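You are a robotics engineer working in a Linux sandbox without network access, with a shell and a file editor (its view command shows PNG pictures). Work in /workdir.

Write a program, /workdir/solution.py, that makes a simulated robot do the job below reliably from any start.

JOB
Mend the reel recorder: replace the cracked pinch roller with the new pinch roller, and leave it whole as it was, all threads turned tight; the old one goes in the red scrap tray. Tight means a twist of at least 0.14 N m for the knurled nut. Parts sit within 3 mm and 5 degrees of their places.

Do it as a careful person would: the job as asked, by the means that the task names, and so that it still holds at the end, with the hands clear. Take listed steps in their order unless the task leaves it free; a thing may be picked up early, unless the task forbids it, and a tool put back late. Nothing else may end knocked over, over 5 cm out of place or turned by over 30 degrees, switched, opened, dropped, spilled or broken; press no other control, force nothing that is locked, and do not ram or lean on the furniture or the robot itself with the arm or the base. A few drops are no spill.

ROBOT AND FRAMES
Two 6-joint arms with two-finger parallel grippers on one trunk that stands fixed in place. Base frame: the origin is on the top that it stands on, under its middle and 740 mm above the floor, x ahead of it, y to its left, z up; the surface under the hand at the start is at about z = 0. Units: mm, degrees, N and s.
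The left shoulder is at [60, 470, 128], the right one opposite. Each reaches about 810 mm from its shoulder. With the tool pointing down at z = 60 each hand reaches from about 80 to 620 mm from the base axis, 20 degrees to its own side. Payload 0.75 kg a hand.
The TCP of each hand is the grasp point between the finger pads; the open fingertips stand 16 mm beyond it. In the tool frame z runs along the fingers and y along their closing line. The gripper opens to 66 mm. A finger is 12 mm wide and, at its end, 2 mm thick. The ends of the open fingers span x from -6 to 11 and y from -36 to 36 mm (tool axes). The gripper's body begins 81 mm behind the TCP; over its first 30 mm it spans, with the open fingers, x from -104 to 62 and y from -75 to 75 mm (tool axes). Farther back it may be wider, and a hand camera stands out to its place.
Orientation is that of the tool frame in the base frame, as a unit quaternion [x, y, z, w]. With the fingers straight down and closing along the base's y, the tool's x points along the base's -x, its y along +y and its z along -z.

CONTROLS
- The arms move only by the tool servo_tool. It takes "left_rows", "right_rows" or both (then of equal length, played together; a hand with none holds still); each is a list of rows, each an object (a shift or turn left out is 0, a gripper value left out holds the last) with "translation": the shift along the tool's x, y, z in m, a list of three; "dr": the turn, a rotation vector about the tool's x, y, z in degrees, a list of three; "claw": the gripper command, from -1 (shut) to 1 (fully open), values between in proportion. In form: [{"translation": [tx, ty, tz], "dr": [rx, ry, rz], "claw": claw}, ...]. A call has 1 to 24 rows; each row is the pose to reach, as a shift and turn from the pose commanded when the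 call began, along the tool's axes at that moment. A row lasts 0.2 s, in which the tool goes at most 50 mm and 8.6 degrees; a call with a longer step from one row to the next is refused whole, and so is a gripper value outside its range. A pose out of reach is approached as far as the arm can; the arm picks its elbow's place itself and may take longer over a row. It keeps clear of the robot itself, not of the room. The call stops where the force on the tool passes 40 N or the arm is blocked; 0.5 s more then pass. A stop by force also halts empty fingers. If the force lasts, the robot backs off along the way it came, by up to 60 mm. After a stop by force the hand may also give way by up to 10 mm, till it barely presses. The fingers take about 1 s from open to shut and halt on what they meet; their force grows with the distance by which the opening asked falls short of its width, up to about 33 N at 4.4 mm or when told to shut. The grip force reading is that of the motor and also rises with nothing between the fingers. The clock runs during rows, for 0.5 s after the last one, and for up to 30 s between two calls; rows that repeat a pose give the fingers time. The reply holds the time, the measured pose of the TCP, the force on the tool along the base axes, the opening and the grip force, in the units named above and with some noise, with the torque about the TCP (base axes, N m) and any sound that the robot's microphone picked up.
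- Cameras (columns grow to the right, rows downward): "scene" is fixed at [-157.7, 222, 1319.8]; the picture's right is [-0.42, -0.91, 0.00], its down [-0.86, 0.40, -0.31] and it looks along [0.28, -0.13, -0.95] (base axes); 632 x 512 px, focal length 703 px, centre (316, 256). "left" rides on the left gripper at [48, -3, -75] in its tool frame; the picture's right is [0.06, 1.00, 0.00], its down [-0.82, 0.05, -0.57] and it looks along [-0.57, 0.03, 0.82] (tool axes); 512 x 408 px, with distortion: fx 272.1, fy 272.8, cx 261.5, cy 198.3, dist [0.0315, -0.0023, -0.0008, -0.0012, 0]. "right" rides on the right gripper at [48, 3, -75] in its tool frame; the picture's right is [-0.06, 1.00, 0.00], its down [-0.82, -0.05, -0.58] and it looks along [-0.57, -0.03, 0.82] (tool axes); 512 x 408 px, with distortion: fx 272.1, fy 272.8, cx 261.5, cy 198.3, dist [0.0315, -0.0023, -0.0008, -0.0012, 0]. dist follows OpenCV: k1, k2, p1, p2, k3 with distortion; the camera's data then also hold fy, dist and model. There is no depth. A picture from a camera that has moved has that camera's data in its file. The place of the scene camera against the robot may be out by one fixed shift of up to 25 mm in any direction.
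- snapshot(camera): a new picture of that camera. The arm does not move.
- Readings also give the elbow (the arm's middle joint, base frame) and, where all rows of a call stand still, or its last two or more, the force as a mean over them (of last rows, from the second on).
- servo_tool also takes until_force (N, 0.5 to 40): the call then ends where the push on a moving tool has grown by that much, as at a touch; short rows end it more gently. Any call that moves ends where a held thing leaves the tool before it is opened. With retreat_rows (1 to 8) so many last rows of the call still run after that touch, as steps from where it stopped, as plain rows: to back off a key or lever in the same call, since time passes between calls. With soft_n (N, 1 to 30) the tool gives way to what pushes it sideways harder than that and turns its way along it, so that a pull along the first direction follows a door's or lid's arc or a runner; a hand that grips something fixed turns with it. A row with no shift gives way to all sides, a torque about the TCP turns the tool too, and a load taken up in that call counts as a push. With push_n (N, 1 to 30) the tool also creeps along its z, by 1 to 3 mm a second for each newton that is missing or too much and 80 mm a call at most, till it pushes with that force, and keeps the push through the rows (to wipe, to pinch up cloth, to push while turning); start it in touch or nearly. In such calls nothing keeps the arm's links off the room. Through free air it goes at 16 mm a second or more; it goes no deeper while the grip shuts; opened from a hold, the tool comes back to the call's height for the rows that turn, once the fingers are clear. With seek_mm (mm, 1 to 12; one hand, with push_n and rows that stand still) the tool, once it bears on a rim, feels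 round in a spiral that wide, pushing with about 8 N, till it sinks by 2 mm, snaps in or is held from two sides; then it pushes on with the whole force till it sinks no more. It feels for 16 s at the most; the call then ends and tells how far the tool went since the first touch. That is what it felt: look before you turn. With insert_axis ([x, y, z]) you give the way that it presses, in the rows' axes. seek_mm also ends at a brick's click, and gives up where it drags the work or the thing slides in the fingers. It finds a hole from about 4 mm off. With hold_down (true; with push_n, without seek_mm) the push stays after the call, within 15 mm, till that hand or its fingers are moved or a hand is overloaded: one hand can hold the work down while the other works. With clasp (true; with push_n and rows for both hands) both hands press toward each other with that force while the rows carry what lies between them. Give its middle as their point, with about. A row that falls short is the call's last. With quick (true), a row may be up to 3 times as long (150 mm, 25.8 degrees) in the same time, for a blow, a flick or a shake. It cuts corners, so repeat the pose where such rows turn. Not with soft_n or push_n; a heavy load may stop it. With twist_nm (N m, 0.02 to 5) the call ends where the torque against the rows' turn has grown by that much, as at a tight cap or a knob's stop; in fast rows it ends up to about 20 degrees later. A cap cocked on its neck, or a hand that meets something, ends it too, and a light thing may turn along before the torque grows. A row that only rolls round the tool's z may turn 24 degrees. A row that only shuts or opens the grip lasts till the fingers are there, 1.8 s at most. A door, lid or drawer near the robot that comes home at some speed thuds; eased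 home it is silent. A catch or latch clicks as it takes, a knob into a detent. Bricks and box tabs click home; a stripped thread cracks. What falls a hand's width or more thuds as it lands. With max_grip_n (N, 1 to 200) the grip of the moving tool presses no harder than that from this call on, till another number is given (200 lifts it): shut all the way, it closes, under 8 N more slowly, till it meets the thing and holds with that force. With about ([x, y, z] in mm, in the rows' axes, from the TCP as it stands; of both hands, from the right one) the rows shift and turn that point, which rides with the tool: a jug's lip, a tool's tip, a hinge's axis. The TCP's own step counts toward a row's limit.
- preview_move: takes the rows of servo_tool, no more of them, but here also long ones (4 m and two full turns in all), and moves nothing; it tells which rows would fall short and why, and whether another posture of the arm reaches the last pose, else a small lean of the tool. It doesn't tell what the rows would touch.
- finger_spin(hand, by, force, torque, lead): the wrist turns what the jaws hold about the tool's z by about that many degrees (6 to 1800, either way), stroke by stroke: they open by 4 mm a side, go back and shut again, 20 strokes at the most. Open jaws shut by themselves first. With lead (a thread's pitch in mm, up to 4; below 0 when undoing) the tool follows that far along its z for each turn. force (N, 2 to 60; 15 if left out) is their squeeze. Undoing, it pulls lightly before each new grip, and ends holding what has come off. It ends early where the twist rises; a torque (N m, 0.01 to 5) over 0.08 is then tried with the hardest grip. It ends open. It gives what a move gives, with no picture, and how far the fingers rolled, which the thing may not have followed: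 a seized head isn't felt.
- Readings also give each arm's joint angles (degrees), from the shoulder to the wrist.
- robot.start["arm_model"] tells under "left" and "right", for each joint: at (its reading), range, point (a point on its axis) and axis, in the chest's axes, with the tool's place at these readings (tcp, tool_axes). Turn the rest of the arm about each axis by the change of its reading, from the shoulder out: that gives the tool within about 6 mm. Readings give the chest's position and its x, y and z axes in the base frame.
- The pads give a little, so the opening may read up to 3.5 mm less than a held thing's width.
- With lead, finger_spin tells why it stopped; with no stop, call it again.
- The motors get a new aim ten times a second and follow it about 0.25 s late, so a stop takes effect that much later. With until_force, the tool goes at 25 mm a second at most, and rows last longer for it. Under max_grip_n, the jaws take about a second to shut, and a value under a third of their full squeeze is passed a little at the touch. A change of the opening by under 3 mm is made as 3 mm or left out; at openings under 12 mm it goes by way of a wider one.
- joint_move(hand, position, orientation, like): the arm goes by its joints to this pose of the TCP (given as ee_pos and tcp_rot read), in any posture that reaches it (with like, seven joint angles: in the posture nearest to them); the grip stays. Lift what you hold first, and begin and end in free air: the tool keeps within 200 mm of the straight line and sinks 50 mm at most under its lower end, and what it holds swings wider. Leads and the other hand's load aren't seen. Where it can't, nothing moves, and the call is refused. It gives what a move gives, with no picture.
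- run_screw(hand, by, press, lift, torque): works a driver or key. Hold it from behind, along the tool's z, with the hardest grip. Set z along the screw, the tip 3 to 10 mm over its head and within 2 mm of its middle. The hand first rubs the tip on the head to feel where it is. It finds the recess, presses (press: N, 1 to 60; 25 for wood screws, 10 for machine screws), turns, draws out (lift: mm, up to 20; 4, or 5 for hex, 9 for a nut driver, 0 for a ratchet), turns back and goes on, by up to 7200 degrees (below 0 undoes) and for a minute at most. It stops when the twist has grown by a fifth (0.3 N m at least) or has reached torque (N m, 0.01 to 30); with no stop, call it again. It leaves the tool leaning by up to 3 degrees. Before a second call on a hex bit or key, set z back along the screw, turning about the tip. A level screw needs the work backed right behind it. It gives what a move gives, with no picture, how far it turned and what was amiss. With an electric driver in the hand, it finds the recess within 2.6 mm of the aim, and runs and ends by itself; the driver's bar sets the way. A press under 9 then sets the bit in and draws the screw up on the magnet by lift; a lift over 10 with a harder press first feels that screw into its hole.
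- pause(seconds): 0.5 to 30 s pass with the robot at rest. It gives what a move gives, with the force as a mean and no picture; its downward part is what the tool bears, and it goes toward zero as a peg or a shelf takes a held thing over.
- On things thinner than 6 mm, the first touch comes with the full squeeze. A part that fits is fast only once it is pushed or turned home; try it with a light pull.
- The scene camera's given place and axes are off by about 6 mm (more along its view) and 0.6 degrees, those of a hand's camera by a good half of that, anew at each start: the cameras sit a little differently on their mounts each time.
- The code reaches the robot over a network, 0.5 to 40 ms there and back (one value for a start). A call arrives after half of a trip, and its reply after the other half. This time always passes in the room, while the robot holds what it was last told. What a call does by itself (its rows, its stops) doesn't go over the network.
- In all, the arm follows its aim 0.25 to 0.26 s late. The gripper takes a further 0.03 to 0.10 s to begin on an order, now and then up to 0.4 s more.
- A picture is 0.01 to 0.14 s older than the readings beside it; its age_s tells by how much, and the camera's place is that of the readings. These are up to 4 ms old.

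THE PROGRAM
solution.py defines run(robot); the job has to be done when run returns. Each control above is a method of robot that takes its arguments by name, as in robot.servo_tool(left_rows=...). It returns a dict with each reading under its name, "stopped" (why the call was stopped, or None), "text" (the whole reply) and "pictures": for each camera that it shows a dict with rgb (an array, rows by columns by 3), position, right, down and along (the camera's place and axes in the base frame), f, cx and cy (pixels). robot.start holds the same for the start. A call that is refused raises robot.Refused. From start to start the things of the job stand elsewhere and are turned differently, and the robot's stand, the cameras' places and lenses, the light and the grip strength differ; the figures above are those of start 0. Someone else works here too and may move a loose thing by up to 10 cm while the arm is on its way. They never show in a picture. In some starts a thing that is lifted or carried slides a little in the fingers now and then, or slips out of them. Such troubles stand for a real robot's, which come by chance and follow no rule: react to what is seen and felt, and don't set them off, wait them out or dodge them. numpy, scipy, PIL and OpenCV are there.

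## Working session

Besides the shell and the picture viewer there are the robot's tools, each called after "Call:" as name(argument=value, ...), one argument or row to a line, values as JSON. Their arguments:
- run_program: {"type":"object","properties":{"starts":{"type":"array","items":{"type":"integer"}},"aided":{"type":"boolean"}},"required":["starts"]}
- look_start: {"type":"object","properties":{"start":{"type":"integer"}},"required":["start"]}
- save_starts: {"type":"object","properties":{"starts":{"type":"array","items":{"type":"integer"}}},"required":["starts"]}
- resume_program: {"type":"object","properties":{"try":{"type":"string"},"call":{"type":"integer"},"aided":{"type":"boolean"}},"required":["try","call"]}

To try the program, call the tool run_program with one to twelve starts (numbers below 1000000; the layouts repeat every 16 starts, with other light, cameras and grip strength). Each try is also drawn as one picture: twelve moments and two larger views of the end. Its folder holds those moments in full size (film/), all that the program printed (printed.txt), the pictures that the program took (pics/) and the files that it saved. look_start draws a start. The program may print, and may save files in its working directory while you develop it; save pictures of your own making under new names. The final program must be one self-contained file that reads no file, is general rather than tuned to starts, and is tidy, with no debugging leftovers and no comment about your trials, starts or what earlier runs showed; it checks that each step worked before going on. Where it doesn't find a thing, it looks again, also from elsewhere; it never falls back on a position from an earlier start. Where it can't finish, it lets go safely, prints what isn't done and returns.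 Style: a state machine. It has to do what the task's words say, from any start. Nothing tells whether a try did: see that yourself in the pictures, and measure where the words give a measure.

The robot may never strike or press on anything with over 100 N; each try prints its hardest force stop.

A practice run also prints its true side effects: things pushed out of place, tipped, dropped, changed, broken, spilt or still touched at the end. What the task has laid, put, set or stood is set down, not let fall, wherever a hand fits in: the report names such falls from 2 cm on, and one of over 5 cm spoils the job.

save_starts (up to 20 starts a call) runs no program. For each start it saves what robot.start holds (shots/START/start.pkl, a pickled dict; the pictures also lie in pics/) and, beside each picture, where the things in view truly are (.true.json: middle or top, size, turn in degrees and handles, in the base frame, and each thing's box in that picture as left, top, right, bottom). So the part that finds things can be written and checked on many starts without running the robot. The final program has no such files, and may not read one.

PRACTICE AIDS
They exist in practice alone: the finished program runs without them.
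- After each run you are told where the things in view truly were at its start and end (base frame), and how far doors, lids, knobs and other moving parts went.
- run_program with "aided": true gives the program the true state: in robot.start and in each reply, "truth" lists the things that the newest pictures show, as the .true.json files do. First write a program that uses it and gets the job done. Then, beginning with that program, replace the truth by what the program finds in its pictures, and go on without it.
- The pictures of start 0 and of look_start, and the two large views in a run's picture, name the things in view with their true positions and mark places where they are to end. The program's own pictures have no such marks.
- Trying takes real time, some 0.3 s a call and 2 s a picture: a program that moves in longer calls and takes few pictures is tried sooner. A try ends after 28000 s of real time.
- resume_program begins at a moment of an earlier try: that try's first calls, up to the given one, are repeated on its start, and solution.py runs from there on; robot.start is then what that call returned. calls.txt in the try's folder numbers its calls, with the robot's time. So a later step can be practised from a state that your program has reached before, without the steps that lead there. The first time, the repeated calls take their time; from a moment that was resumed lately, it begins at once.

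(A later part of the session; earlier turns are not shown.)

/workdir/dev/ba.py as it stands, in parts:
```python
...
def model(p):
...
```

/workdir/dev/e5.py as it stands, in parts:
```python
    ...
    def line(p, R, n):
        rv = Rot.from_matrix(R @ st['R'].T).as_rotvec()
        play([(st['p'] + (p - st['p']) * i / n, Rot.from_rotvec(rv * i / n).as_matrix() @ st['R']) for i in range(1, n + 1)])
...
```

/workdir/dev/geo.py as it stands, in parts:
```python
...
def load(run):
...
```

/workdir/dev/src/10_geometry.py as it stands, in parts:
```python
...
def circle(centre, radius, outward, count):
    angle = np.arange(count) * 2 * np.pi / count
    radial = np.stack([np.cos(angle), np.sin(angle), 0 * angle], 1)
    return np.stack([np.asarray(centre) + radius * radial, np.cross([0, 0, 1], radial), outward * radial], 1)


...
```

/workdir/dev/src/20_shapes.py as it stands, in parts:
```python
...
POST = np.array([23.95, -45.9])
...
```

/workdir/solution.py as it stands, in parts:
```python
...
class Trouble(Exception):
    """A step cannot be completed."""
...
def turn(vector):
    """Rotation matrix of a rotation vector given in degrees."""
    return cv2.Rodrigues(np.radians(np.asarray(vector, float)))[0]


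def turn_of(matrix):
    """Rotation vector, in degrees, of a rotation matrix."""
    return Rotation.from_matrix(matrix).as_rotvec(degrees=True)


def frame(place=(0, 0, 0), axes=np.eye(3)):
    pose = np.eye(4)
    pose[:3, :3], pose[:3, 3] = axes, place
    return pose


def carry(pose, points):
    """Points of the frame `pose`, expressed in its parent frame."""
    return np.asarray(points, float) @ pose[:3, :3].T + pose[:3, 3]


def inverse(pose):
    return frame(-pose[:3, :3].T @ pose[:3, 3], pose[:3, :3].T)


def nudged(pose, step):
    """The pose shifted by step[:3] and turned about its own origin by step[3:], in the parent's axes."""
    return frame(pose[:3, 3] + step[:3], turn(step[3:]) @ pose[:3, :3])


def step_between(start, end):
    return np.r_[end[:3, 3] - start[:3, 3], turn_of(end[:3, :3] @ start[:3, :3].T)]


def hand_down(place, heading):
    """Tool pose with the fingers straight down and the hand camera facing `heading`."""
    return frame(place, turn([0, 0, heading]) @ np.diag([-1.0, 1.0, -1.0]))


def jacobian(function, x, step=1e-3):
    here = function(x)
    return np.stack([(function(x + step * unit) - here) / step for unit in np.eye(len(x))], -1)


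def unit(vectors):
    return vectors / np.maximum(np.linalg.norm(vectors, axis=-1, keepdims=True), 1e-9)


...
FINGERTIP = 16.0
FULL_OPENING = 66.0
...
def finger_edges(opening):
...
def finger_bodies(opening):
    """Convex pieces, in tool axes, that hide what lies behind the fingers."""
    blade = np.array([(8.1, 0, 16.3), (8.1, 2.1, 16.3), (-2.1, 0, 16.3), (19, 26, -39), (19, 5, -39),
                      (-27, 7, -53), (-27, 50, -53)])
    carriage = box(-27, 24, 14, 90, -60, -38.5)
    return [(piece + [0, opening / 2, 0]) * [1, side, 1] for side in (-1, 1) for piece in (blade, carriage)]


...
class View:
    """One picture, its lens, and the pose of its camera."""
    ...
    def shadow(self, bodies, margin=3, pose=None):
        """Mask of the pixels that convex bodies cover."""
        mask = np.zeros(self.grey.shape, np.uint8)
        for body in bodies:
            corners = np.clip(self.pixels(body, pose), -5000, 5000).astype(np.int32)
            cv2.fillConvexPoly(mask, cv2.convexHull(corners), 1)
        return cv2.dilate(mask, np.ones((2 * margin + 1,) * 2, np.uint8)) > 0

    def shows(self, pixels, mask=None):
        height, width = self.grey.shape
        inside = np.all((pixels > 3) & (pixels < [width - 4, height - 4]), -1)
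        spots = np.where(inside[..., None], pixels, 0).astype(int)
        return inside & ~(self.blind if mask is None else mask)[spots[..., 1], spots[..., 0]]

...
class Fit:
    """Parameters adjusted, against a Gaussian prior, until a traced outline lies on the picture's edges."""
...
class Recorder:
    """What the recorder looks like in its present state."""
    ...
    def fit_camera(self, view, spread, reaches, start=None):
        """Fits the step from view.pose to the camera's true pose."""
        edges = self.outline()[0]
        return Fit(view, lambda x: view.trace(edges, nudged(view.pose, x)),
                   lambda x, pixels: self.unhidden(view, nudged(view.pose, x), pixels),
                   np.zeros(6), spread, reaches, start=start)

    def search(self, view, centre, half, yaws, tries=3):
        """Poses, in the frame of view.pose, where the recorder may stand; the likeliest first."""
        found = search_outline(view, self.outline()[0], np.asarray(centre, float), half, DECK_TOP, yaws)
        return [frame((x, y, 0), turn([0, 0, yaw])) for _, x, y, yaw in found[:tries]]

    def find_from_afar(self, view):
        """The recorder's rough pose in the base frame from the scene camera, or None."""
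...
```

```bash
cd /workdir/dev; cat > src/40_arm.py <<'EOF'

# ---------------------------------------------------------------- the arms

JOINTS = [0, 1, 3, 4, 5, 6]


class Chain:
    """Kinematics of one arm in the base frame; angles in degrees."""

    def __init__(self, model, chest):
        self.at = np.array(model["at"])[JOINTS]
        self.axes = unit(np.array(model["axis"])[JOINTS] @ chest[:3, :3].T)
        self.points = carry(chest, np.array(model["point"])[JOINTS])
        self.tool = chest @ frame(model["tcp"], Rotation.from_matrix(np.array(model["tool_axes"]).T).as_matrix())

    def forward(self, angles):
        """The tool's pose, and its shift and turn for one degree of each joint."""
        pose, axes, points = np.eye(4), [], []
        for axis, point, angle in zip(self.axes, self.points, angles - self.at):
            axes.append(pose[:3, :3] @ axis)
            points.append(carry(pose, point))
            swing = turn(axis * angle)
            pose = pose @ frame(point - swing @ point, swing)
        pose = pose @ self.tool
        return pose, np.vstack([np.radians(np.cross(axes, pose[:3, 3] - points)).T, np.transpose(axes)])

    def solve(self, pose, angles):
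        for _ in range(40):
            here, slopes = self.forward(angles)
            step = np.linalg.lstsq(slopes, step_between(here, pose), rcond=None)[0]
            size = np.abs(step).max()
            angles = angles + step * min(1, 15 / max(size, 1e-9))
            if size < 1e-3:
                return angles
        raise Trouble("a pose is out of reach")


class Friction:
    """Each joint rests a dead band's half width behind its command; middle and width are learnt."""

    def __init__(self):
        self.state = np.stack([np.zeros(6), [0.2, 1.1, 0.5, 0.5, 0.4, 0.2]], 1)
        self.spread = np.array([np.diag([width, 0.3 * width]) ** 2 for width in self.state[:, 1]])

    def lead(self, directions):
        return self.state[:, 0] + directions * self.state[:, 1]

    def learn(self, directions, lags):
        for j in np.flatnonzero(directions):
            row = np.array([1.0, directions[j]])
            self.spread[j] += np.diag([0.04, 0.02]) ** 2
            gain = self.spread[j] @ row / (row @ self.spread[j] @ row + 0.12 ** 2)
            self.state[j] += gain * (lags[j] - row @ self.state[j])
            self.spread[j] -= np.outer(gain, row @ self.spread[j])
        self.state[:, 1] = np.clip(self.state[:, 1], 0.03, 2.0)

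    def forget_middle(self):
        self.spread[:, 0, 0] += (2 * self.state[:, 1]) ** 2


class Arm:
    """One arm. Its camera keeps a Kalman filter of how its readings map to the recorder's frame."""

    OFFSETS, MOUNT, STAND, LOCAL = slice(0, 6), slice(6, 12), slice(12, 16), slice(16, 22)
    STAND_SPREAD = np.array([20.0, 20.0, 3.0, 2.0])
    LOCAL_SPREAD = np.array([0.5, 0.5, 0.5, 0.12, 0.12, 0.12])

    def __init__(self, robot, side, recorder):
        self.robot, self.side, self.recorder = robot, side, recorder
        start = robot.start
        self.chain = Chain(start["arm_model"][side], frame(start["chest position"], np.array(start["chest axes"]).T))
        self.friction = Friction()
        self.read(start)
        self.command = self.reading
        self.mount = inverse(self.reading) @ View(start["pictures"][side]).reported
        self.errors = np.zeros(22)
        self.doubt = np.diag(np.r_[1.2, 0.6, 0.6, 2.5, 2.5, 2.5, [4.0] * 3, [0.3] * 3,
                                   self.STAND_SPREAD, self.LOCAL_SPREAD] ** 2)
        self.stand = np.eye(4)
        self.last_look = self.reading
        self.knows_fingers = False
        self.load = []

    # --- readings

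    def read(self, reply):
        side = self.side
        self.reading = frame(reply[side + "_ee_pos"], Rotation.from_quat(reply[side + "_tcp_rot"]).as_matrix())
        self.angles = self.chain.solve(self.reading, np.array(reply[side + "_joint angles"])[JOINTS])
        self.opening = reply[side + "_opening"]
        self.reply = reply

    def recorder_pose(self, errors=None):
        x, y, z, yaw = (self.errors if errors is None else errors)[self.STAND]
        return nudged(self.stand, np.array([x, y, z, 0, 0, yaw]))

    def tool(self, errors=None):
        """The tool's true pose in the recorder's frame."""
        errors = self.errors if errors is None else errors
        in_base = self.chain.forward(self.angles + errors[self.OFFSETS])[0]
        return nudged(inverse(self.recorder_pose(errors)) @ in_base, errors[self.LOCAL])

    def camera(self, errors=None):
        errors = self.errors if errors is None else errors
        return self.tool(errors) @ nudged(self.mount, errors[self.MOUNT])

    def angles_for(self, pose, near):
        offsets = self.errors[self.OFFSETS]
        return self.chain.solve(self.recorder_pose() @ nudged(pose, -self.errors[self.LOCAL]), near + offsets) - offsets

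    # --- seeing

    def expect_recorder(self, stand):
        """Starts afresh from a rough pose of the recorder in the base frame."""
        self.stand, self.errors[self.STAND] = stand, 0
        self.doubt[self.STAND, :], self.doubt[:, self.STAND] = 0, 0
        self.doubt[self.STAND, self.STAND] = np.diag(self.STAND_SPREAD ** 2)

    def absorb(self, slopes, fit, step):
        """Kalman update from a fit whose prior was the filter's own prediction."""
        prior = slopes @ self.doubt @ slopes.T
        gain = self.doubt @ slopes.T @ np.linalg.inv(prior)
        self.errors = self.errors + gain @ step
        self.doubt = self.doubt - gain @ (prior - fit.covariance) @ gain.T

    def find_fingers(self, view):
        """Fixes the camera's mount against the open fingers, which it sees as dark shapes."""
        edges = finger_edges(FULL_OPENING)
        level = np.log(view.grey + 10)

        def trace(x):
            return view.trace(edges, nudged(self.mount, x))

        def contrast(x):
            pixels, normals = trace(x)
            outside, inside = (map_coordinates(level, (pixels + k * normals).T[::-1], order=1) for k in (4, -4))
            return np.mean(np.minimum(outside - inside, 1.0) - 0.5 * inside)

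        shifts = np.arange(-12, 12.1, 1.5)
        start = max((np.array([x, y, z, 0, 0, 0]) for x in shifts for y in shifts for z in shifts[::2]), key=contrast)
        prior = self.errors[self.MOUNT]
        fit = Fit(view, trace, lambda x, pixels: view.shows(pixels), prior, self.doubt[self.MOUNT, self.MOUNT],
                  (6, 4, 3, 2), start=start)
        if fit.share > 0.6:
            self.absorb(np.eye(22)[self.MOUNT], fit, fit.x - prior)
            self.knows_fingers = True

    def look(self):
        """A picture from this hand, posed in the recorder's frame; view.located tells whether that was seen."""
        view = View(self.robot.snapshot(camera=self.side)["pictures"][self.side])
        if not self.knows_fingers and self.opening > FULL_OPENING - 1:
            self.find_fingers(view)
        view.blind = view.shadow(finger_bodies(self.opening) + self.load, 3, nudged(self.mount, self.errors[self.MOUNT]))

        moved = step_between(self.last_look, self.reading)
        kept = 0.97 * np.exp(-np.linalg.norm(moved[:3]) / 120 - np.linalg.norm(moved[3:]) / 60)
        self.last_look = self.reading
        self.errors[self.LOCAL] *= kept
        self.doubt[self.LOCAL, :] *= kept
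        self.doubt[:, self.LOCAL] *= kept
        self.doubt[self.LOCAL, self.LOCAL] += (1 - kept ** 2) * np.diag(self.LOCAL_SPREAD ** 2)

        view.pose = self.camera()
        slopes = jacobian(lambda errors: step_between(view.pose, self.camera(errors)), self.errors)
        spread = slopes @ self.doubt @ slopes.T
        if np.sqrt(spread[0, 0] + spread[1, 1]) > 6:
            places = self.recorder.search(view, (0, 0), (70, 70), range(-12, 13, 2))
            fits = [self.recorder.fit_camera(view, spread, (12, 9, 6, 4, 3, 2, 2),
                                             step_between(view.pose, inverse(place) @ view.pose)) for place in places]
        else:
            fits = [self.recorder.fit_camera(view, spread, (4, 3, 2))]
            if fits[0].share < 0.6:
                fits.append(self.recorder.fit_camera(view, spread, (14, 10, 7, 4, 3, 2)))
        view.fit = fit = max(fits, key=lambda fit: fit.count)
        view.located = fit.count >= 30 and fit.share >= 0.5
        if view.located:
            self.absorb(slopes, fit, fit.x)
            view.pose = nudged(view.pose, fit.x)
            self.errors[self.LOCAL] += step_between(self.tool(), view.pose @ inverse(self.camera()) @ self.tool())
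        view.tool = self.tool()
        return view

    # --- moving

    def send(self, poses, opening=None, **options):
        """Plays commanded poses, given in the base frame as the readings count it."""
        back = inverse(self.command)
        rows = [{"translation": (step[:3, 3] / 1000).tolist(), "dr": turn_of(step[:3, :3]).tolist()}
                for step in (back @ pose for pose in poses)]
        if opening is not None:
            rows[0]["claw"] = float(np.clip(2 * opening / FULL_OPENING - 1, -1, 1))
        self.read(self.robot.servo_tool(**{self.side + "_rows": rows}, **options))
        self.command = poses[-1]
        if self.reply["stopped"]:
            self.lose_command()
        return not self.reply["stopped"]

    def lose_command(self):
        """After a call that moved the command by itself, take it to be where the arm rests."""
        self.command = self.chain.forward(self.angles + self.friction.lead(np.zeros(6)))[0]
        self.friction.forget_middle()

    def follow(self, path, free=True, **options):
        """Runs through joint angles, each command leading its joint by the dead band."""
        before = previous = self.angles
        directions, poses = np.zeros(6), []
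        for angles in path:
            moving = np.abs(angles - previous) > 0.02
            directions = np.where(moving, np.sign(angles - previous), directions)
            previous = np.where(moving, angles, previous)
            aim = angles + self.friction.lead(directions)
            goal, last = self.chain.forward(aim)[0], poses[-1] if poses else self.command
            step = step_between(last, goal)
            parts = int(max(np.linalg.norm(step[:3]) / 48, np.linalg.norm(step[3:]) / 8.3)) + 1
            poses += [nudged(last, step * (k + 1) / parts) for k in range(parts)]
        poses.append(poses[-1])
        for first in range(0, len(poses), 24):
            if not self.send(poses[first:first + 24], **options):
                return False
        if free:
            slid = (self.angles - before) * directions > 0.15
            self.friction.learn(directions * slid, aim - self.angles)
        return True

    def move(self, goal, speed=130.0, **options):
        """A straight, eased move to a pose of the recorder's frame; speed in mm/s."""
        start = self.tool()
        step = step_between(start, goal)
        count = int(max(np.linalg.norm(step[:3]) / (0.2 * speed), np.linalg.norm(step[3:]) / 5.5)) + 1
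        path, angles = [], self.angles
        for share in np.linspace(0, 1, count + 1)[1:]:
            angles = self.angles_for(nudged(start, step * (share + np.sin(np.pi * share) * 0.15)), angles)
            path.append(angles)
        return self.follow(path, **options)

    def settle(self, goal, across=0.5, along=1.0, lean=0.7, tries=10):
        """Works the fingertips to within `across` and `along` (mm) and `lean` (degrees) of a pose."""
        tip = frame((0, 0, FINGERTIP))
        tolerance = np.array([across, across, along, lean, lean, 2 * lean])
        for attempt in range(tries + 1):
            miss = step_between(self.tool() @ tip, goal @ tip) / tolerance
            if max(np.hypot(*miss[:2]), abs(miss[2]), np.hypot(*miss[3:5]), abs(miss[5])) < 1:
                return True
            if attempt == tries:
                return False
            pose, slopes = self.chain.forward(self.angles + self.errors[self.OFFSETS])
            slopes[:3] += np.cross(np.radians(slopes[3:].T), pose[:3, 2] * FINGERTIP).T
            slopes = np.kron(np.eye(2), self.recorder_pose()[:3, :3].T) @ slopes / tolerance[:, None]
            for joints in ([0], [3], [4], [3, 4], [0, 4], [0, 2, 4], [0, 1, 4], [0, 3, 4, 5], [0, 2, 3, 4, 5], range(6)):
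                step = np.zeros(6)
                step[joints] = np.linalg.lstsq(slopes[:, joints], miss, rcond=None)[0]
                left = miss - slopes @ step
                if max(2 * np.hypot(*left[:2]), *np.abs(left[2:])) < 0.7:
                    break
            self.follow([self.angles + step * share for share in (0.6, 1.0)])

    def set_opening(self, opening, force=200):
        self.send([self.command], opening=opening, max_grip_n=force)

EOF
cat > hooks.py <<'EOF'

# ================= dev hooks
import pickle, time
np.set_printoptions(suppress=True, linewidth=200, precision=2)
LOG = []
SAVE = True
def fmt(pose):
    e = Rotation.from_matrix(pose[:3, :3] @ np.diag([-1., 1., -1.])).as_euler('ZYX', degrees=True)
    return '%s ypr %s' % (pose[:3, 3].round(1), e.round(1))
def say(arm, tag=''):
    r = arm.reply
    print(f"[{r['time_s']}] {tag} {arm.side[0]} tip", fmt(arm.tool() @ frame((0, 0, 16))), 'open', arm.opening, r[arm.side + '_grip_force'], 'F', r[arm.side + '_wrist_force'], r['stopped'] or '')
def extra(arm):
    keys = ('time_s', 'left_', 'right_', 'chest', 'left joints', 'right joints')
    t = [l for l in arm.reply['text'].split('\n') if not l.startswith(keys)]
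    if t: print('   TEXT', t)
class Tap:
    def __init__(s, robot): s.r = robot; s.start = robot.start; s.Refused = robot.Refused; s.n = 0; s.last = None; s.truth = robot.start.get('truth')
    def __getattr__(s, name):
        def call(**kw):
            r = getattr(s.r, name)(**kw); s.n += 1
            if name == 'snapshot': s.last = r
            s.truth = r.get('truth', s.truth)
            return r
        return call
_look = Arm.look
def look(self, *a, **k):
    t0 = time.process_time(); before = self.tool()
    v = _look(self, *a, **k)
    v.n = self.robot.n
    if VERBOSE or not v.located: print(f'   look#{self.robot.n} {self.side[0]} n={v.fit.count} share={v.fit.share:.2f} ok={v.located} d={step_between(before, self.tool())} cpu={time.process_time()-t0:.1f}')
    if SAVE: LOG.append(dict(n=self.robot.n, side=self.side, pic=self.robot.last['pictures'][self.side], pose=v.pose, tool=v.tool, opening=self.opening, blind=np.packbits(v.blind), located=v.located,
        covered=self.recorder.covered, stack_top=self.recorder.stack_top, truth=self.robot.last.get('truth'), stand=self.recorder_pose(), tag=TAG[0]))
    return v
Arm.look = look
VERBOSE = True
TAG = ['']
def dump(): pickle.dump(LOG, open('looks.pkl', 'wb'))
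def true_of(robot, name):
    """true place in the recorder frame"""
    T = {t['name']: t for t in robot.truth if 'centre' in t}
    if 'reel recorder' in T: true_of.rec = T['reel recorder']
    rec = true_of.rec
    if name not in T: return None
    return carry(inverse(frame((*rec['centre'][:2], 0), turn([0, 0, rec['yaw']]))), T[name]['centre']).round(1), T[name].get('tilt'), T[name].get('yaw')
EOF
cat > e6.py <<'EOF'
def setup(robot):
    rec = Recorder()
    L, R = Arm(robot, 'left', rec), Arm(robot, 'right', rec)
    stand = rec.find_from_afar(View(robot.start['pictures']['scene']))
    for a in (L, R): a.expect_recorder(stand)
    return rec, L, R
def park(a):
    s = 1 if a.side == 'left' else -1
    a.move(inverse(a.recorder_pose()) @ hand_down((270, s * 370, 270), -s * 30))
def run(robot):
    robot = Tap(robot)
    try:
        rec, L, R = setup(robot)
        park(L)
        for (x, y, z, h) in [(60, -10, 270, 180), (50, -50, 210, 135), (20, -60, 190, 90), (40, -43, 180, 180)]:
            R.move(hand_down((x, y, z), h)); say(R); R.look()
        print(R.errors, np.sqrt(np.diag(R.doubt)), R.friction.state.T)
        park(R)
        for (x, y, z, h) in [(-60, -10, 270, 0), (-50, -50, 210, 45), (0, -60, 190, 90), (-20, -43, 180, 0)]:
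            L.move(hand_down((x, y, z), h)); say(L); L.look()
        print(L.errors, np.sqrt(np.diag(L.doubt)), L.friction.state.T)
        rng = np.random.default_rng(0)
        for k in range(8):
            g = hand_down((24 + rng.uniform(-8, 8), -46 + rng.uniform(-8, 8), 150 + rng.uniform(-12, 12)), 90)
            L.move(g, speed=60); e0 = step_between(L.tool(), g); n = robot.n
            ok = L.settle(g, across=0.35, along=0.8, lean=0.5); print('miss', e0, 'settle', ok, robot.n - n, step_between(L.tool(), g)); L.look()
        print(L.friction.state.T)
    finally: dump()
EOF
cat > build.sh <<'EOF'
#!/bin/sh
# build.sh [extra files]  -> solution.py
cd /workdir/dev; cat src/*.py "$@" > ../solution.py
EOF
chmod +x build.sh; ./build.sh hooks.py e6.py
```

```text
(no output)
```

Call:
run_program(
  starts=[3],
)

```text
start 3: the program ran to its end; ended at 117 s after 95 calls; force stops 0; side effects: none; picture: runs/008_start3/film.png
truly, at the start (base frame, mm): reel recorder middle [259.0, -4.0, 58.0], turned -79.0 degrees; new pinch roller middle [168.0, 172.0, 19.0], turned -79.0 degrees; head cover middle [217.0, -12.0, 90.0], turned -79.0 degrees; red scrap tray top [259.0, -228.0, 16.0], turned -79.0 degrees; red scrap tray middle [259.0, -228.0, 22.0], turned -79.0 degrees; recorder project board middle [277.0, -1.0, 6.0], turned -79.0 degrees; recorder leaflet middle [576.0, -60.0, 133.0], turned -91.0 degrees
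truly, at the end (base frame, mm): reel recorder middle [259.0, -4.0, 58.0], turned -79.0 degrees; new pinch roller middle [168.0, 172.0, 19.0], turned -79.0 degrees; head cover middle [217.0, -12.0, 90.0], turned -79.0 degrees; red scrap tray top [259.0, -228.0, 16.0], turned -79.0 degrees; recorder project board middle [277.0, -1.0, 6.0], turned -79.0 degrees; red scrap tray middle [259.0, -228.0, 22.0], turned -79.0 degrees; recorder leaflet middle [576.0, -60.0, 133.0], turned -91.0 degrees
open 65.9 0.0 F [-6.4, 15.9, -9.6] 
   look#12 l n=420 share=0.94 ok=True d=[ 3.23 -6.23 -1.24  1.4  -2.39  4.67] cpu=0.7
[28.6]  l tip [-47.4 -48.8 188.3] ypr [44.8 -0.1  0.5] open 65.9 0.0 F [4.6, -12.1, 2.5] 
   look#14 l n=361 share=0.88 ok=True d=[-1.29 -0.5   0.43  0.12  0.05  0.06] cpu=0.0
[31.2]  l tip [ -1.3 -60.7 172.4] ypr [89.9 -0.2  0.3] open 65.9 0.0 F [-5.1, 19.0, -7.2] 
   look#16 l n=353 share=0.93 ok=True d=[-0.24 -0.42 -0.54  0.01 -0.07 -0.07] cpu=0.0
[35.4]  l tip [-18.9 -43.8 157.1] ypr [0.  0.4 0.2] open 65.9 0.1 F [5.2, -15.9, 3.3] 
   look#18 l n=256 share=0.90 ok=True d=[0.08 0.37 0.09 0.04 0.07 0.1 ] cpu=0.0
[ 0.01  0.24 -0.07 -0.98 -2.72  4.55  1.02 -0.31 -2.58 -0.1  -0.09  0.2  12.55 -3.64 -0.33 -0.04 -0.06  0.2  -0.02  0.03  0.03  0.05] [0.91 0.33 0.44 0.1  0.36 0.52 0.12 0.21 0.16 0.09 0.09 0.07 7.48 3.56 2.19 0.96 0.35 0.33 0.32 0.09 0.09 0.08] [[-0.08 -0.31 -0.2  -0.01  0.08 -0.09]
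 [ 0.15  0.95  0.47  0.16  0.14  0.26]]
miss [ 0.06  0.79 -0.34 -0.15  0.01  0.13] settle False 10 [ 1.57  0.08  0.14 -0.1  -0.46  0.24]
   look#30 l n=254 share=0.85 ok=True d=[-0.2   0.01  0.04 -0.06 -0.08 -0.07] cpu=0.0
miss [-2.62 -1.28  2.28  0.02  0.39 -0.07] settle True 1 [-0.09  0.29  0.56  0.07 -0.19 -0.08]
   look#33 l n=285 share=0.88 ok=True d=[ 0.25 -0.08 -0.08  0.06  0.01  0.04] cpu=0.0
miss [-0.53 -0.25 -0.08 -0.1  -0.18 -0.12] settle True 9 [ 0.15  0.13  0.54 -0.11 -0.29 -0.12]
   look#44 l n=255 share=0.86 ok=True d=[-0.05 -0.04  0.16 -0.02  0.01  0.  ] cpu=0.0
miss [ 1.38  0.2  -1.18 -0.1  -0.31 -0.1 ] settle True 4 [ 0.15  0.14  0.48 -0.18 -0.06  0.02]
   look#50 l n=203 share=0.81 ok=True d=[-0.03 -0.   -0.04  0.02 -0.01  0.07] cpu=0.0
miss [-0.55  0.26  1.8  -0.05 -0.26 -0.22] settle True 9 [-0.16  0.18  0.4  -0.05 -0.26 -0.22]
   look#61 l n=286 share=0.87 ok=True d=[-0.07 -0.11 -0.1  -0.01 -0.07 -0.05] cpu=0.0
miss [-0.2   1.01  6.26 -0.02 -0.36  0.01] settle True 8 [ 0.11  0.11 -0.77  0.   -0.14  0.22]
   look#71 l n=251 share=0.86 ok=True d=[ 0.12  0.12 -0.1   0.03  0.06 -0.02] cpu=0.1
miss [-0.85 -1.01 -3.05  0.07  0.28 -0.19] settle False 10 [ 0.21 -0.27 -0.03 -0.21 -0.04  0.52]
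   look#83 l n=246 share=0.84 ok=True d=[-0.04 -0.17  0.   -0.06  0.02  0.04] cpu=0.1
miss [ 0.31  0.28  3.42  0.12 -0.57  0.43] settle False 10 [-0.5  -0.07 -1.27 -0.17 -0.17  0.2 ]
   look#95 l n=283 share=0.88 ok=True d=[ 0.02  0.12  0.21 -0.02 -0.01 -0.03] cpu=0.0
[[-0.08 -0.54  0.16  0.2  -0.26 -0.01]
 [ 0.13  1.02  0.17  0.15  0.03  0.15]]
```

```bash
cd /workdir; cat runs/008_start3/printed.txt | cut -c1-220
```

```text
[8.7]  r tip [ 58.3 -10.3 248.7] ypr [-179.8    0.5    0.6] open 65.9 0.2 F [-3.0, -8.6, -3.4] 
   look#3 r n=395 share=0.93 ok=True d=[-2.39  0.67  2.57 -2.08  1.06  2.23] cpu=0.7
[12.1]  r tip [ 49.2 -48.2 195. ] ypr [134.9  -0.5  -0.7] open 65.9 0.1 F [5.9, 15.3, 5.1] 
   look#5 r n=351 share=0.89 ok=True d=[-1.96  0.12  0.83  0.08 -0.08  0.02] cpu=0.0
[14.7]  r tip [ 18.3 -62.1 175.2] ypr [90.1  0.2  0.6] open 65.9 0.0 F [-2.2, -8.8, -1.7] 
   look#7 r n=347 share=0.90 ok=True d=[-0.58 -0.57  0.18  0.04  0.1   0.05] cpu=0.0
[18.9]  r tip [ 42.2 -43.  163.6] ypr [179.8   0.1  -0.2] open 65.9 0.0 F [4.0, 10.4, -0.6] 
   look#9 r n=292 share=0.88 ok=True d=[ 0.52  0.68 -0.34 -0.02 -0.08 -0.02] cpu=0.0
[-0.43  0.09 -0.6   2.26  0.88 -2.35 -6.32 -1.47  5.6  -0.17  0.13  0.2  -4.55 -2.77 -0.57  0.34  0.01  0.17 -0.01 -0.03 -0.02  0.02] [0.93 0.36 0.43 0.1  0.34 0.66 0.11 0.18 0.15 0.09 0.08 0.07 7.57 3.58 2.16 1.07 0.35 
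 [ 0.17  1.07  0.52  0.19  0.29  0.16]]
[25.6]  l tip [-59.6  -6.5 248. ] ypr [0.5 1.4 1.1] open 65.9 0.0 F [-6.4, 15.9, -9.6] 
   look#12 l n=420 share=0.94 ok=True d=[ 3.23 -6.23 -1.24  1.4  -2.39  4.67] cpu=0.7
[28.6]  l tip [-47.4 -48.8 188.3] ypr [44.8 -0.1  0.5] open 65.9 0.0 F [4.6, -12.1, 2.5] 
   look#14 l n=361 share=0.88 ok=True d=[-1.29 -0.5   0.43  0.12  0.05  0.06] cpu=0.0
[31.2]  l tip [ -1.3 -60.7 172.4] ypr [89.9 -0.2  0.3] open 65.9 0.0 F [-5.1, 19.0, -7.2] 
   look#16 l n=353 share=0.93 ok=True d=[-0.24 -0.42 -0.54  0.01 -0.07 -0.07] cpu=0.0
[35.4]  l tip [-18.9 -43.8 157.1] ypr [0.  0.4 0.2] open 65.9 0.1 F [5.2, -15.9, 3.3] 
   look#18 l n=256 share=0.90 ok=True d=[0.08 0.37 0.09 0.04 0.07 0.1 ] cpu=0.0
[ 0.01  0.24 -0.07 -0.98 -2.72  4.55  1.02 -0.31 -2.58 -0.1  -0.09  0.2  12.55 -3.64 -0.33 -0.04 -0.06  0.2  -0.02  0.03  0.03  0.05] [0.91 0.33 0.44 0.1  0.36 0.52 0.12 0.21 0.16 0.09 0.09 0.07 7.48 3.56 2.19 0.96 0.35 
 [ 0.15  0.95  0.47  0.16  0.14  0.26]]
miss [ 0.06  0.79 -0.34 -0.15  0.01  0.13] settle False 10 [ 1.57  0.08  0.14 -0.1  -0.46  0.24]
   look#30 l n=254 share=0.85 ok=True d=[-0.2   0.01  0.04 -0.06 -0.08 -0.07] cpu=0.0
miss [-2.62 -1.28  2.28  0.02  0.39 -0.07] settle True 1 [-0.09  0.29  0.56  0.07 -0.19 -0.08]
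   look#33 l n=285 share=0.88 ok=True d=[ 0.25 -0.08 -0.08  0.06  0.01  0.04] cpu=0.0
miss [-0.53 -0.25 -0.08 -0.1  -0.18 -0.12] settle True 9 [ 0.15  0.13  0.54 -0.11 -0.29 -0.12]
   look#44 l n=255 share=0.86 ok=True d=[-0.05 -0.04  0.16 -0.02  0.01  0.  ] cpu=0.0
miss [ 1.38  0.2  -1.18 -0.1  -0.31 -0.1 ] settle True 4 [ 0.15  0.14  0.48 -0.18 -0.06  0.02]
   look#50 l n=203 share=0.81 ok=True d=[-0.03 -0.   -0.04  0.02 -0.01  0.07] cpu=0.0
miss [-0.55  0.26  1.8  -0.05 -0.26 -0.22] settle True 9 [-0.16  0.18  0.4  -0.05 -0.26 -0.22]
   look#61 l n=286 share=0.87 ok=True d=[-0.07 -0.11 -0.1  -0.01 -0.07 -0.05] cpu=0.0
miss [-0.2   1.01  6.26 -0.02 -0.36  0.01] settle True 8 [ 0.11  0.11 -0.77  0.   -0.14  0.22]
   look#71 l n=251 share=0.86 ok=True d=[ 0.12  0.12 -0.1   0.03  0.06 -0.02] cpu=0.1
miss [-0.85 -1.01 -3.05  0.07  0.28 -0.19] settle False 10 [ 0.21 -0.27 -0.03 -0.21 -0.04  0.52]
   look#83 l n=246 share=0.84 ok=True d=[-0.04 -0.17  0.   -0.06  0.02  0.04] cpu=0.1
miss [ 0.31  0.28  3.42  0.12 -0.57  0.43] settle False 10 [-0.5  -0.07 -1.27 -0.17 -0.17  0.2 ]
   look#95 l n=283 share=0.88 ok=True d=[ 0.02  0.12  0.21 -0.02 -0.01 -0.03] cpu=0.0
[[-0.08 -0.54  0.16  0.2  -0.26 -0.01]
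 [ 0.13  1.02  0.17  0.15  0.03  0.15]]
```

```bash
cd /workdir/dev
cat > common.py <<'EOF'
def setup(robot):
    rec = Recorder()
    L, R = Arm(robot, 'left', rec), Arm(robot, 'right', rec)
    stand = rec.find_from_afar(View(robot.start['pictures']['scene']))
    for a in (L, R): a.expect_recorder(stand)
    return rec, L, R
def park(a):
    s = 1 if a.side == 'left' else -1
    a.move(inverse(a.recorder_pose()) @ hand_down((270, s * 370, 270), -s * 30))
EOF
cat > e7.py <<'EOF'
def run(robot):
    robot = Tap(robot)
    rec, L, R = setup(robot)
    park(R)
    L.move(hand_down((24, -46, 260), 90)); L.move(hand_down((24, -46, 160), 90))
    qc = L.chain.solve(L.command, L.angles); out = []
    def go(tag, hold=1):
        L.send([L.chain.forward(qc)[0]] * hold)
        v = View(robot.snapshot(camera='left')['pictures']['left'])
        q = L.chain.solve(v.reported @ inverse(L.mount), L.angles)
        out.append((tag, qc.copy(), q, L.angles.copy()))
    for j, d in ((0, .06), (4, .1), (2, .1), (3, .1)):
        for s in [1] * 10 + [-1] * 16 + [1] * 6:
            qc[j] += s * d; go(j, 2)
    pickle.dump(out, open('steps.pkl', 'wb'))
EOF
./build.sh hooks.py common.py e7.py
```

```text
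(no output)
```

Call:
run_program(
  starts=[3],
)

```text
start 3: the program crashed; ended at 4 s after 1 calls; force stops 0; side effects: none; picture: runs/009_start3/film.png
truly, at the start (base frame, mm): reel recorder middle [259.0, -4.0, 58.0], turned -79.0 degrees; new pinch roller middle [168.0, 172.0, 19.0], turned -79.0 degrees; head cover middle [217.0, -12.0, 90.0], turned -79.0 degrees; red scrap tray top [259.0, -228.0, 16.0], turned -79.0 degrees; red scrap tray middle [259.0, -228.0, 22.0], turned -79.0 degrees; recorder project board middle [277.0, -1.0, 6.0], turned -79.0 degrees; recorder leaflet middle [576.0, -60.0, 133.0], turned -91.0 degrees
truly, at the end (base frame, mm): reel recorder middle [259.0, -4.0, 58.0], turned -79.0 degrees; new pinch roller middle [168.0, 172.0, 19.0], turned -79.0 degrees; head cover middle [217.0, -12.0, 90.0], turned -79.0 degrees; red scrap tray top [259.0, -228.0, 16.0], turned -79.0 degrees; recorder project board middle [277.0, -1.0, 6.0], turned -79.0 degrees; red scrap tray middle [259.0, -228.0, 22.0], turned -79.0 degrees; recorder leaflet middle [576.0, -60.0, 133.0], turned -91.0 degrees
Traceback (most recent call last):
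  File "solution.py", line 641, in run
    L.move(hand_down((24, -46, 260), 90)); L.move(hand_down((24, -46, 160), 90))
    ~~~~~~^^^^^^^^^^^^^^^^^^^^^^^^^^^^^^^
  File "solution.py", line 555, in move
    angles = self.angles_for(nudged(start, step * (share + np.sin(np.pi * share) * 0.15)), angles)
  File "solution.py", line 432, in angles_for
    return self.chain.solve(self.recorder_pose() @ nudged(pose, -self.errors[self.LOCAL]), near + offsets) - offsets
           ~~~~~~~~~~~~~~~~^^^^^^^^^^^^^^^^^^^^^^^^^^^^^^^^^^^^^^^^^^^^^^^^^^^^^^^^^^^^^^^^^^^^^^^^^^^^^^^
  File "solution.py", line 358, in solve
    raise Trouble("a pose is out of reach")
<run_path>.Trouble: a pose is out of reach
```

```bash
cd /workdir; python3 -c "
import pickle,numpy as np,cv2
o=pickle.load(open('runs/009_start3/steps.pkl','rb'))
qc=np.array([x[1] for x in o]); q=np.array([x[2] for x in o]); qa=np.array([x[3] for x in o])
print((q-qa).std(0).round(3))
im=np.full((6*150,len(o)*10,3),255,np.uint8)
for j in range(6):
    m=qc[:,j].mean()
    cv2.line(im,(0,j*150),(2000,j*150),(0,0,0))
    for a,c in ((qc,(255,0,0)),(q,(0,0,255))):
        p=np.stack([np.arange(len(o))*10,j*150+75-(a[:,j]-m)*65],1).astype(np.int32)
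        cv2.polylines(im,[p],False,c)
        for x in p: cv2.circle(im,tuple(x),2,c,-1)
cv2.imwrite('v/a.png',im)"
```

```text
Traceback (most recent call last):
  File "<string>", line 3, in <module>
    o=pickle.load(open('runs/009_start3/steps.pkl','rb'))
                  ~~~~^^^^^^^^^^^^^^^^^^^^^^^^^^^^^^^^^^
FileNotFoundError: [Errno 2] No such file or directory: 'runs/009_start3/steps.pkl'
```

View /workdir/v/a.png

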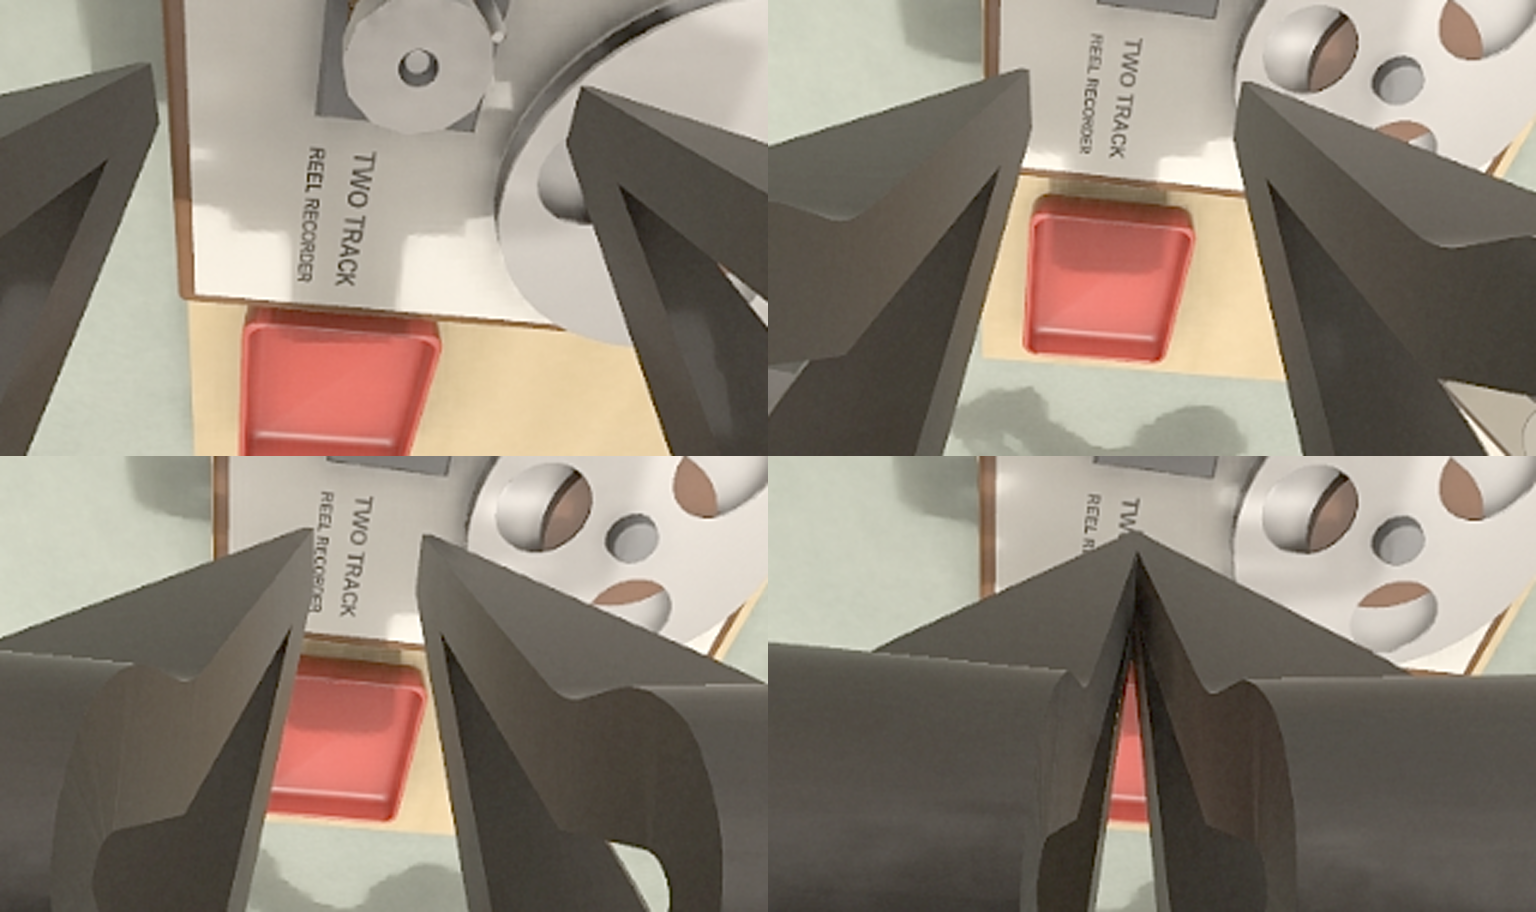

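```bash
cd /workdir/dev; cat > t_reach.py <<'EOF'
import pickle, json, time, glob
exec(''.join(open(f).read() for f in sorted(glob.glob('src/[1234]*.py'))))
st=pickle.load(open(f'../shots/0/start.pkl','rb'))
m=st['arm_model']['left']; P=np.array(m['point']); print('upper',np.linalg.norm(P[3]-P[1]),'fore',np.linalg.norm(P[5]-P[3]),'hand',np.linalg.norm(P[5]-m['tcp']))
C=Chain(m,frame((0,0,128)))
for el in (2,5,10,15,20,30,40):
    q=C.at.copy(); q[2]=el; p,_=C.forward(q); w=carry(p,(0,0,-np.linalg.norm(P[5]-m['tcp']))); print(el,np.linalg.norm(w-[60,470,128]).round(1))
for s in range(16):
    t=json.load(open(f'../shots/{s}/pics/000_scene.true.json'))['things'][0]
    T=frame((*t['centre'][:2],0),turn([0,0,t['yaw']]))
    d=lambda p,y:int(np.hypot(*(carry(T,(*p,0))[:2]-[60,y])))
    print(s,'L post',d(POST,470),'R post',d(POST,-470),'L cover',d((0,-43),470),'R cover',d((0,-43),-470),'L new',d((-190,-57),470),'R new',d((-190,-57),-470),'R tray',d((220,-42),-470),'R park',d((215,70),-470),'L park',d((-215,70),470))
EOF
python3 t_reach.py
```

```text
upper 305.8811043526553 fore 300.00874987239956 hand 199.71915281214268
2 603.8
5 604.9
10 605.8
15 605.5
20 604.0
30 597.7
40 586.8
0 L post 491 R post 469 L cover 469 R cover 493 L new 292 R new 682 R tray 274 R park 314 L park 358
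1 L post 562 R post 398 L cover 539 R cover 422 L new 350 R new 606 R tray 215 R park 289 L park 380
2 L post 531 R post 431 L cover 508 R cover 455 L new 321 R new 640 R tray 245 R park 312 L park 361
3 L post 530 R post 461 L cover 507 R cover 483 L new 316 R new 650 R tray 313 R park 409 L park 337
4 L post 541 R post 443 L cover 519 R cover 466 L new 333 R new 644 R tray 272 R park 355 L park 377
5 L post 561 R post 414 L cover 537 R cover 437 L new 347 R new 610 R tray 256 R park 348 L park 361
6 L post 543 R post 417 L cover 521 R cover 441 L new 339 R new 629 R tray 224 R park 276 L park 393
7 L post 478 R post 495 L cover 455 R cover 518 L new 265 R new 691 R tray 330 R park 414 L park 287
8 L post 527 R post 457 L cover 503 R cover 479 L new 313 R new 645 R tray 311 R park 407 L park 322
9 L post 487 R post 468 L cover 465 R cover 492 L new 280 R new 680 R tray 275 R park 323 L park 332
10 L post 513 R post 472 L cover 491 R cover 496 L new 312 R new 678 R tray 291 R park 361 L park 374
11 L post 547 R post 463 L cover 527 R cover 487 L new 359 R new 668 R tray 284 R park 357 L park 435
12 L post 458 R post 529 L cover 434 R cover 552 L new 244 R new 718 R tray 377 R park 468 L park 269
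13 L post 468 R post 489 L cover 446 R cover 513 L new 261 R new 700 R tray 298 R park 350 L park 312
14 L post 591 R post 403 L cover 568 R cover 425 L new 377 R new 589 R tray 266 R park 367 L park 390
15 L post 522 R post 442 L cover 500 R cover 466 L new 315 R new 651 R tray 255 R park 319 L park 361
```

```bash
cd /workdir/dev
sed -i 's/hand_down((24, -46, 260), 90)/hand_down((-40, -46, 220), 90)/' e7.py; ./build.sh hooks.py common.py e7.py
```

```text
(no output)
```

Call:
run_program(
  starts=[0],
)

```text
start 0: the program ran to its end; ended at 129 s after 259 calls; force stops 0; side effects: none; picture: runs/010_start0/film.png
truly, at the start (base frame, mm): reel recorder middle [207.0, 6.0, 58.0], turned -98.0 degrees; new pinch roller middle [177.0, 202.0, 19.0], turned -98.0 degrees; head cover middle [165.0, 12.0, 90.0], turned -98.0 degrees; red scrap tray top [135.0, -206.0, 16.0], turned -98.0 degrees; recorder leaflet middle [553.0, 101.0, 133.0], turned -90.0 degrees; recorder project board middle [225.0, 4.0, 6.0], turned -98.0 degrees; red scrap tray middle [135.0, -206.0, 22.0], turned -98.0 degrees
truly, at the end (base frame, mm): reel recorder middle [207.0, 6.0, 58.0], turned -98.0 degrees; new pinch roller middle [177.0, 202.0, 19.0], turned -98.0 degrees; head cover middle [165.0, 12.0, 90.0], turned -98.0 degrees; red scrap tray top [135.0, -206.0, 16.0], turned -98.0 degrees; recorder project board middle [225.0, 4.0, 6.0], turned -98.0 degrees; red scrap tray middle [135.0, -206.0, 22.0], turned -98.0 degrees; recorder leaflet middle [553.0, 101.0, 133.0], turned -90.0 degrees
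```

```bash
cd /workdir; python3 -c "
import pickle,numpy as np,cv2
o=pickle.load(open('runs/010_start0/steps.pkl','rb'))
qc=np.array([x[1] for x in o]); q=np.array([x[2] for x in o]); qa=np.array([x[3] for x in o])
print((q-qa).std(0).round(3))
im=np.full((6*150,len(o)*10,3),255,np.uint8)
for j in range(6):
    m=qc[:,j].mean()
    cv2.line(im,(0,j*150),(2000,j*150),(0,0,0))
    for a,c in ((qc,(255,0,0)),(q,(0,0,255))):
        p=np.stack([np.arange(len(o))*10,j*150+75-(a[:,j]-m)*65],1).astype(np.int32)
        cv2.polylines(im,[p],False,c)
        for x in p: cv2.circle(im,tuple(x),2,c,-1)
cv2.imwrite('v/a.png',im)"
```

```text
[0.029 0.045 0.077 0.044 0.074 0.051]
```

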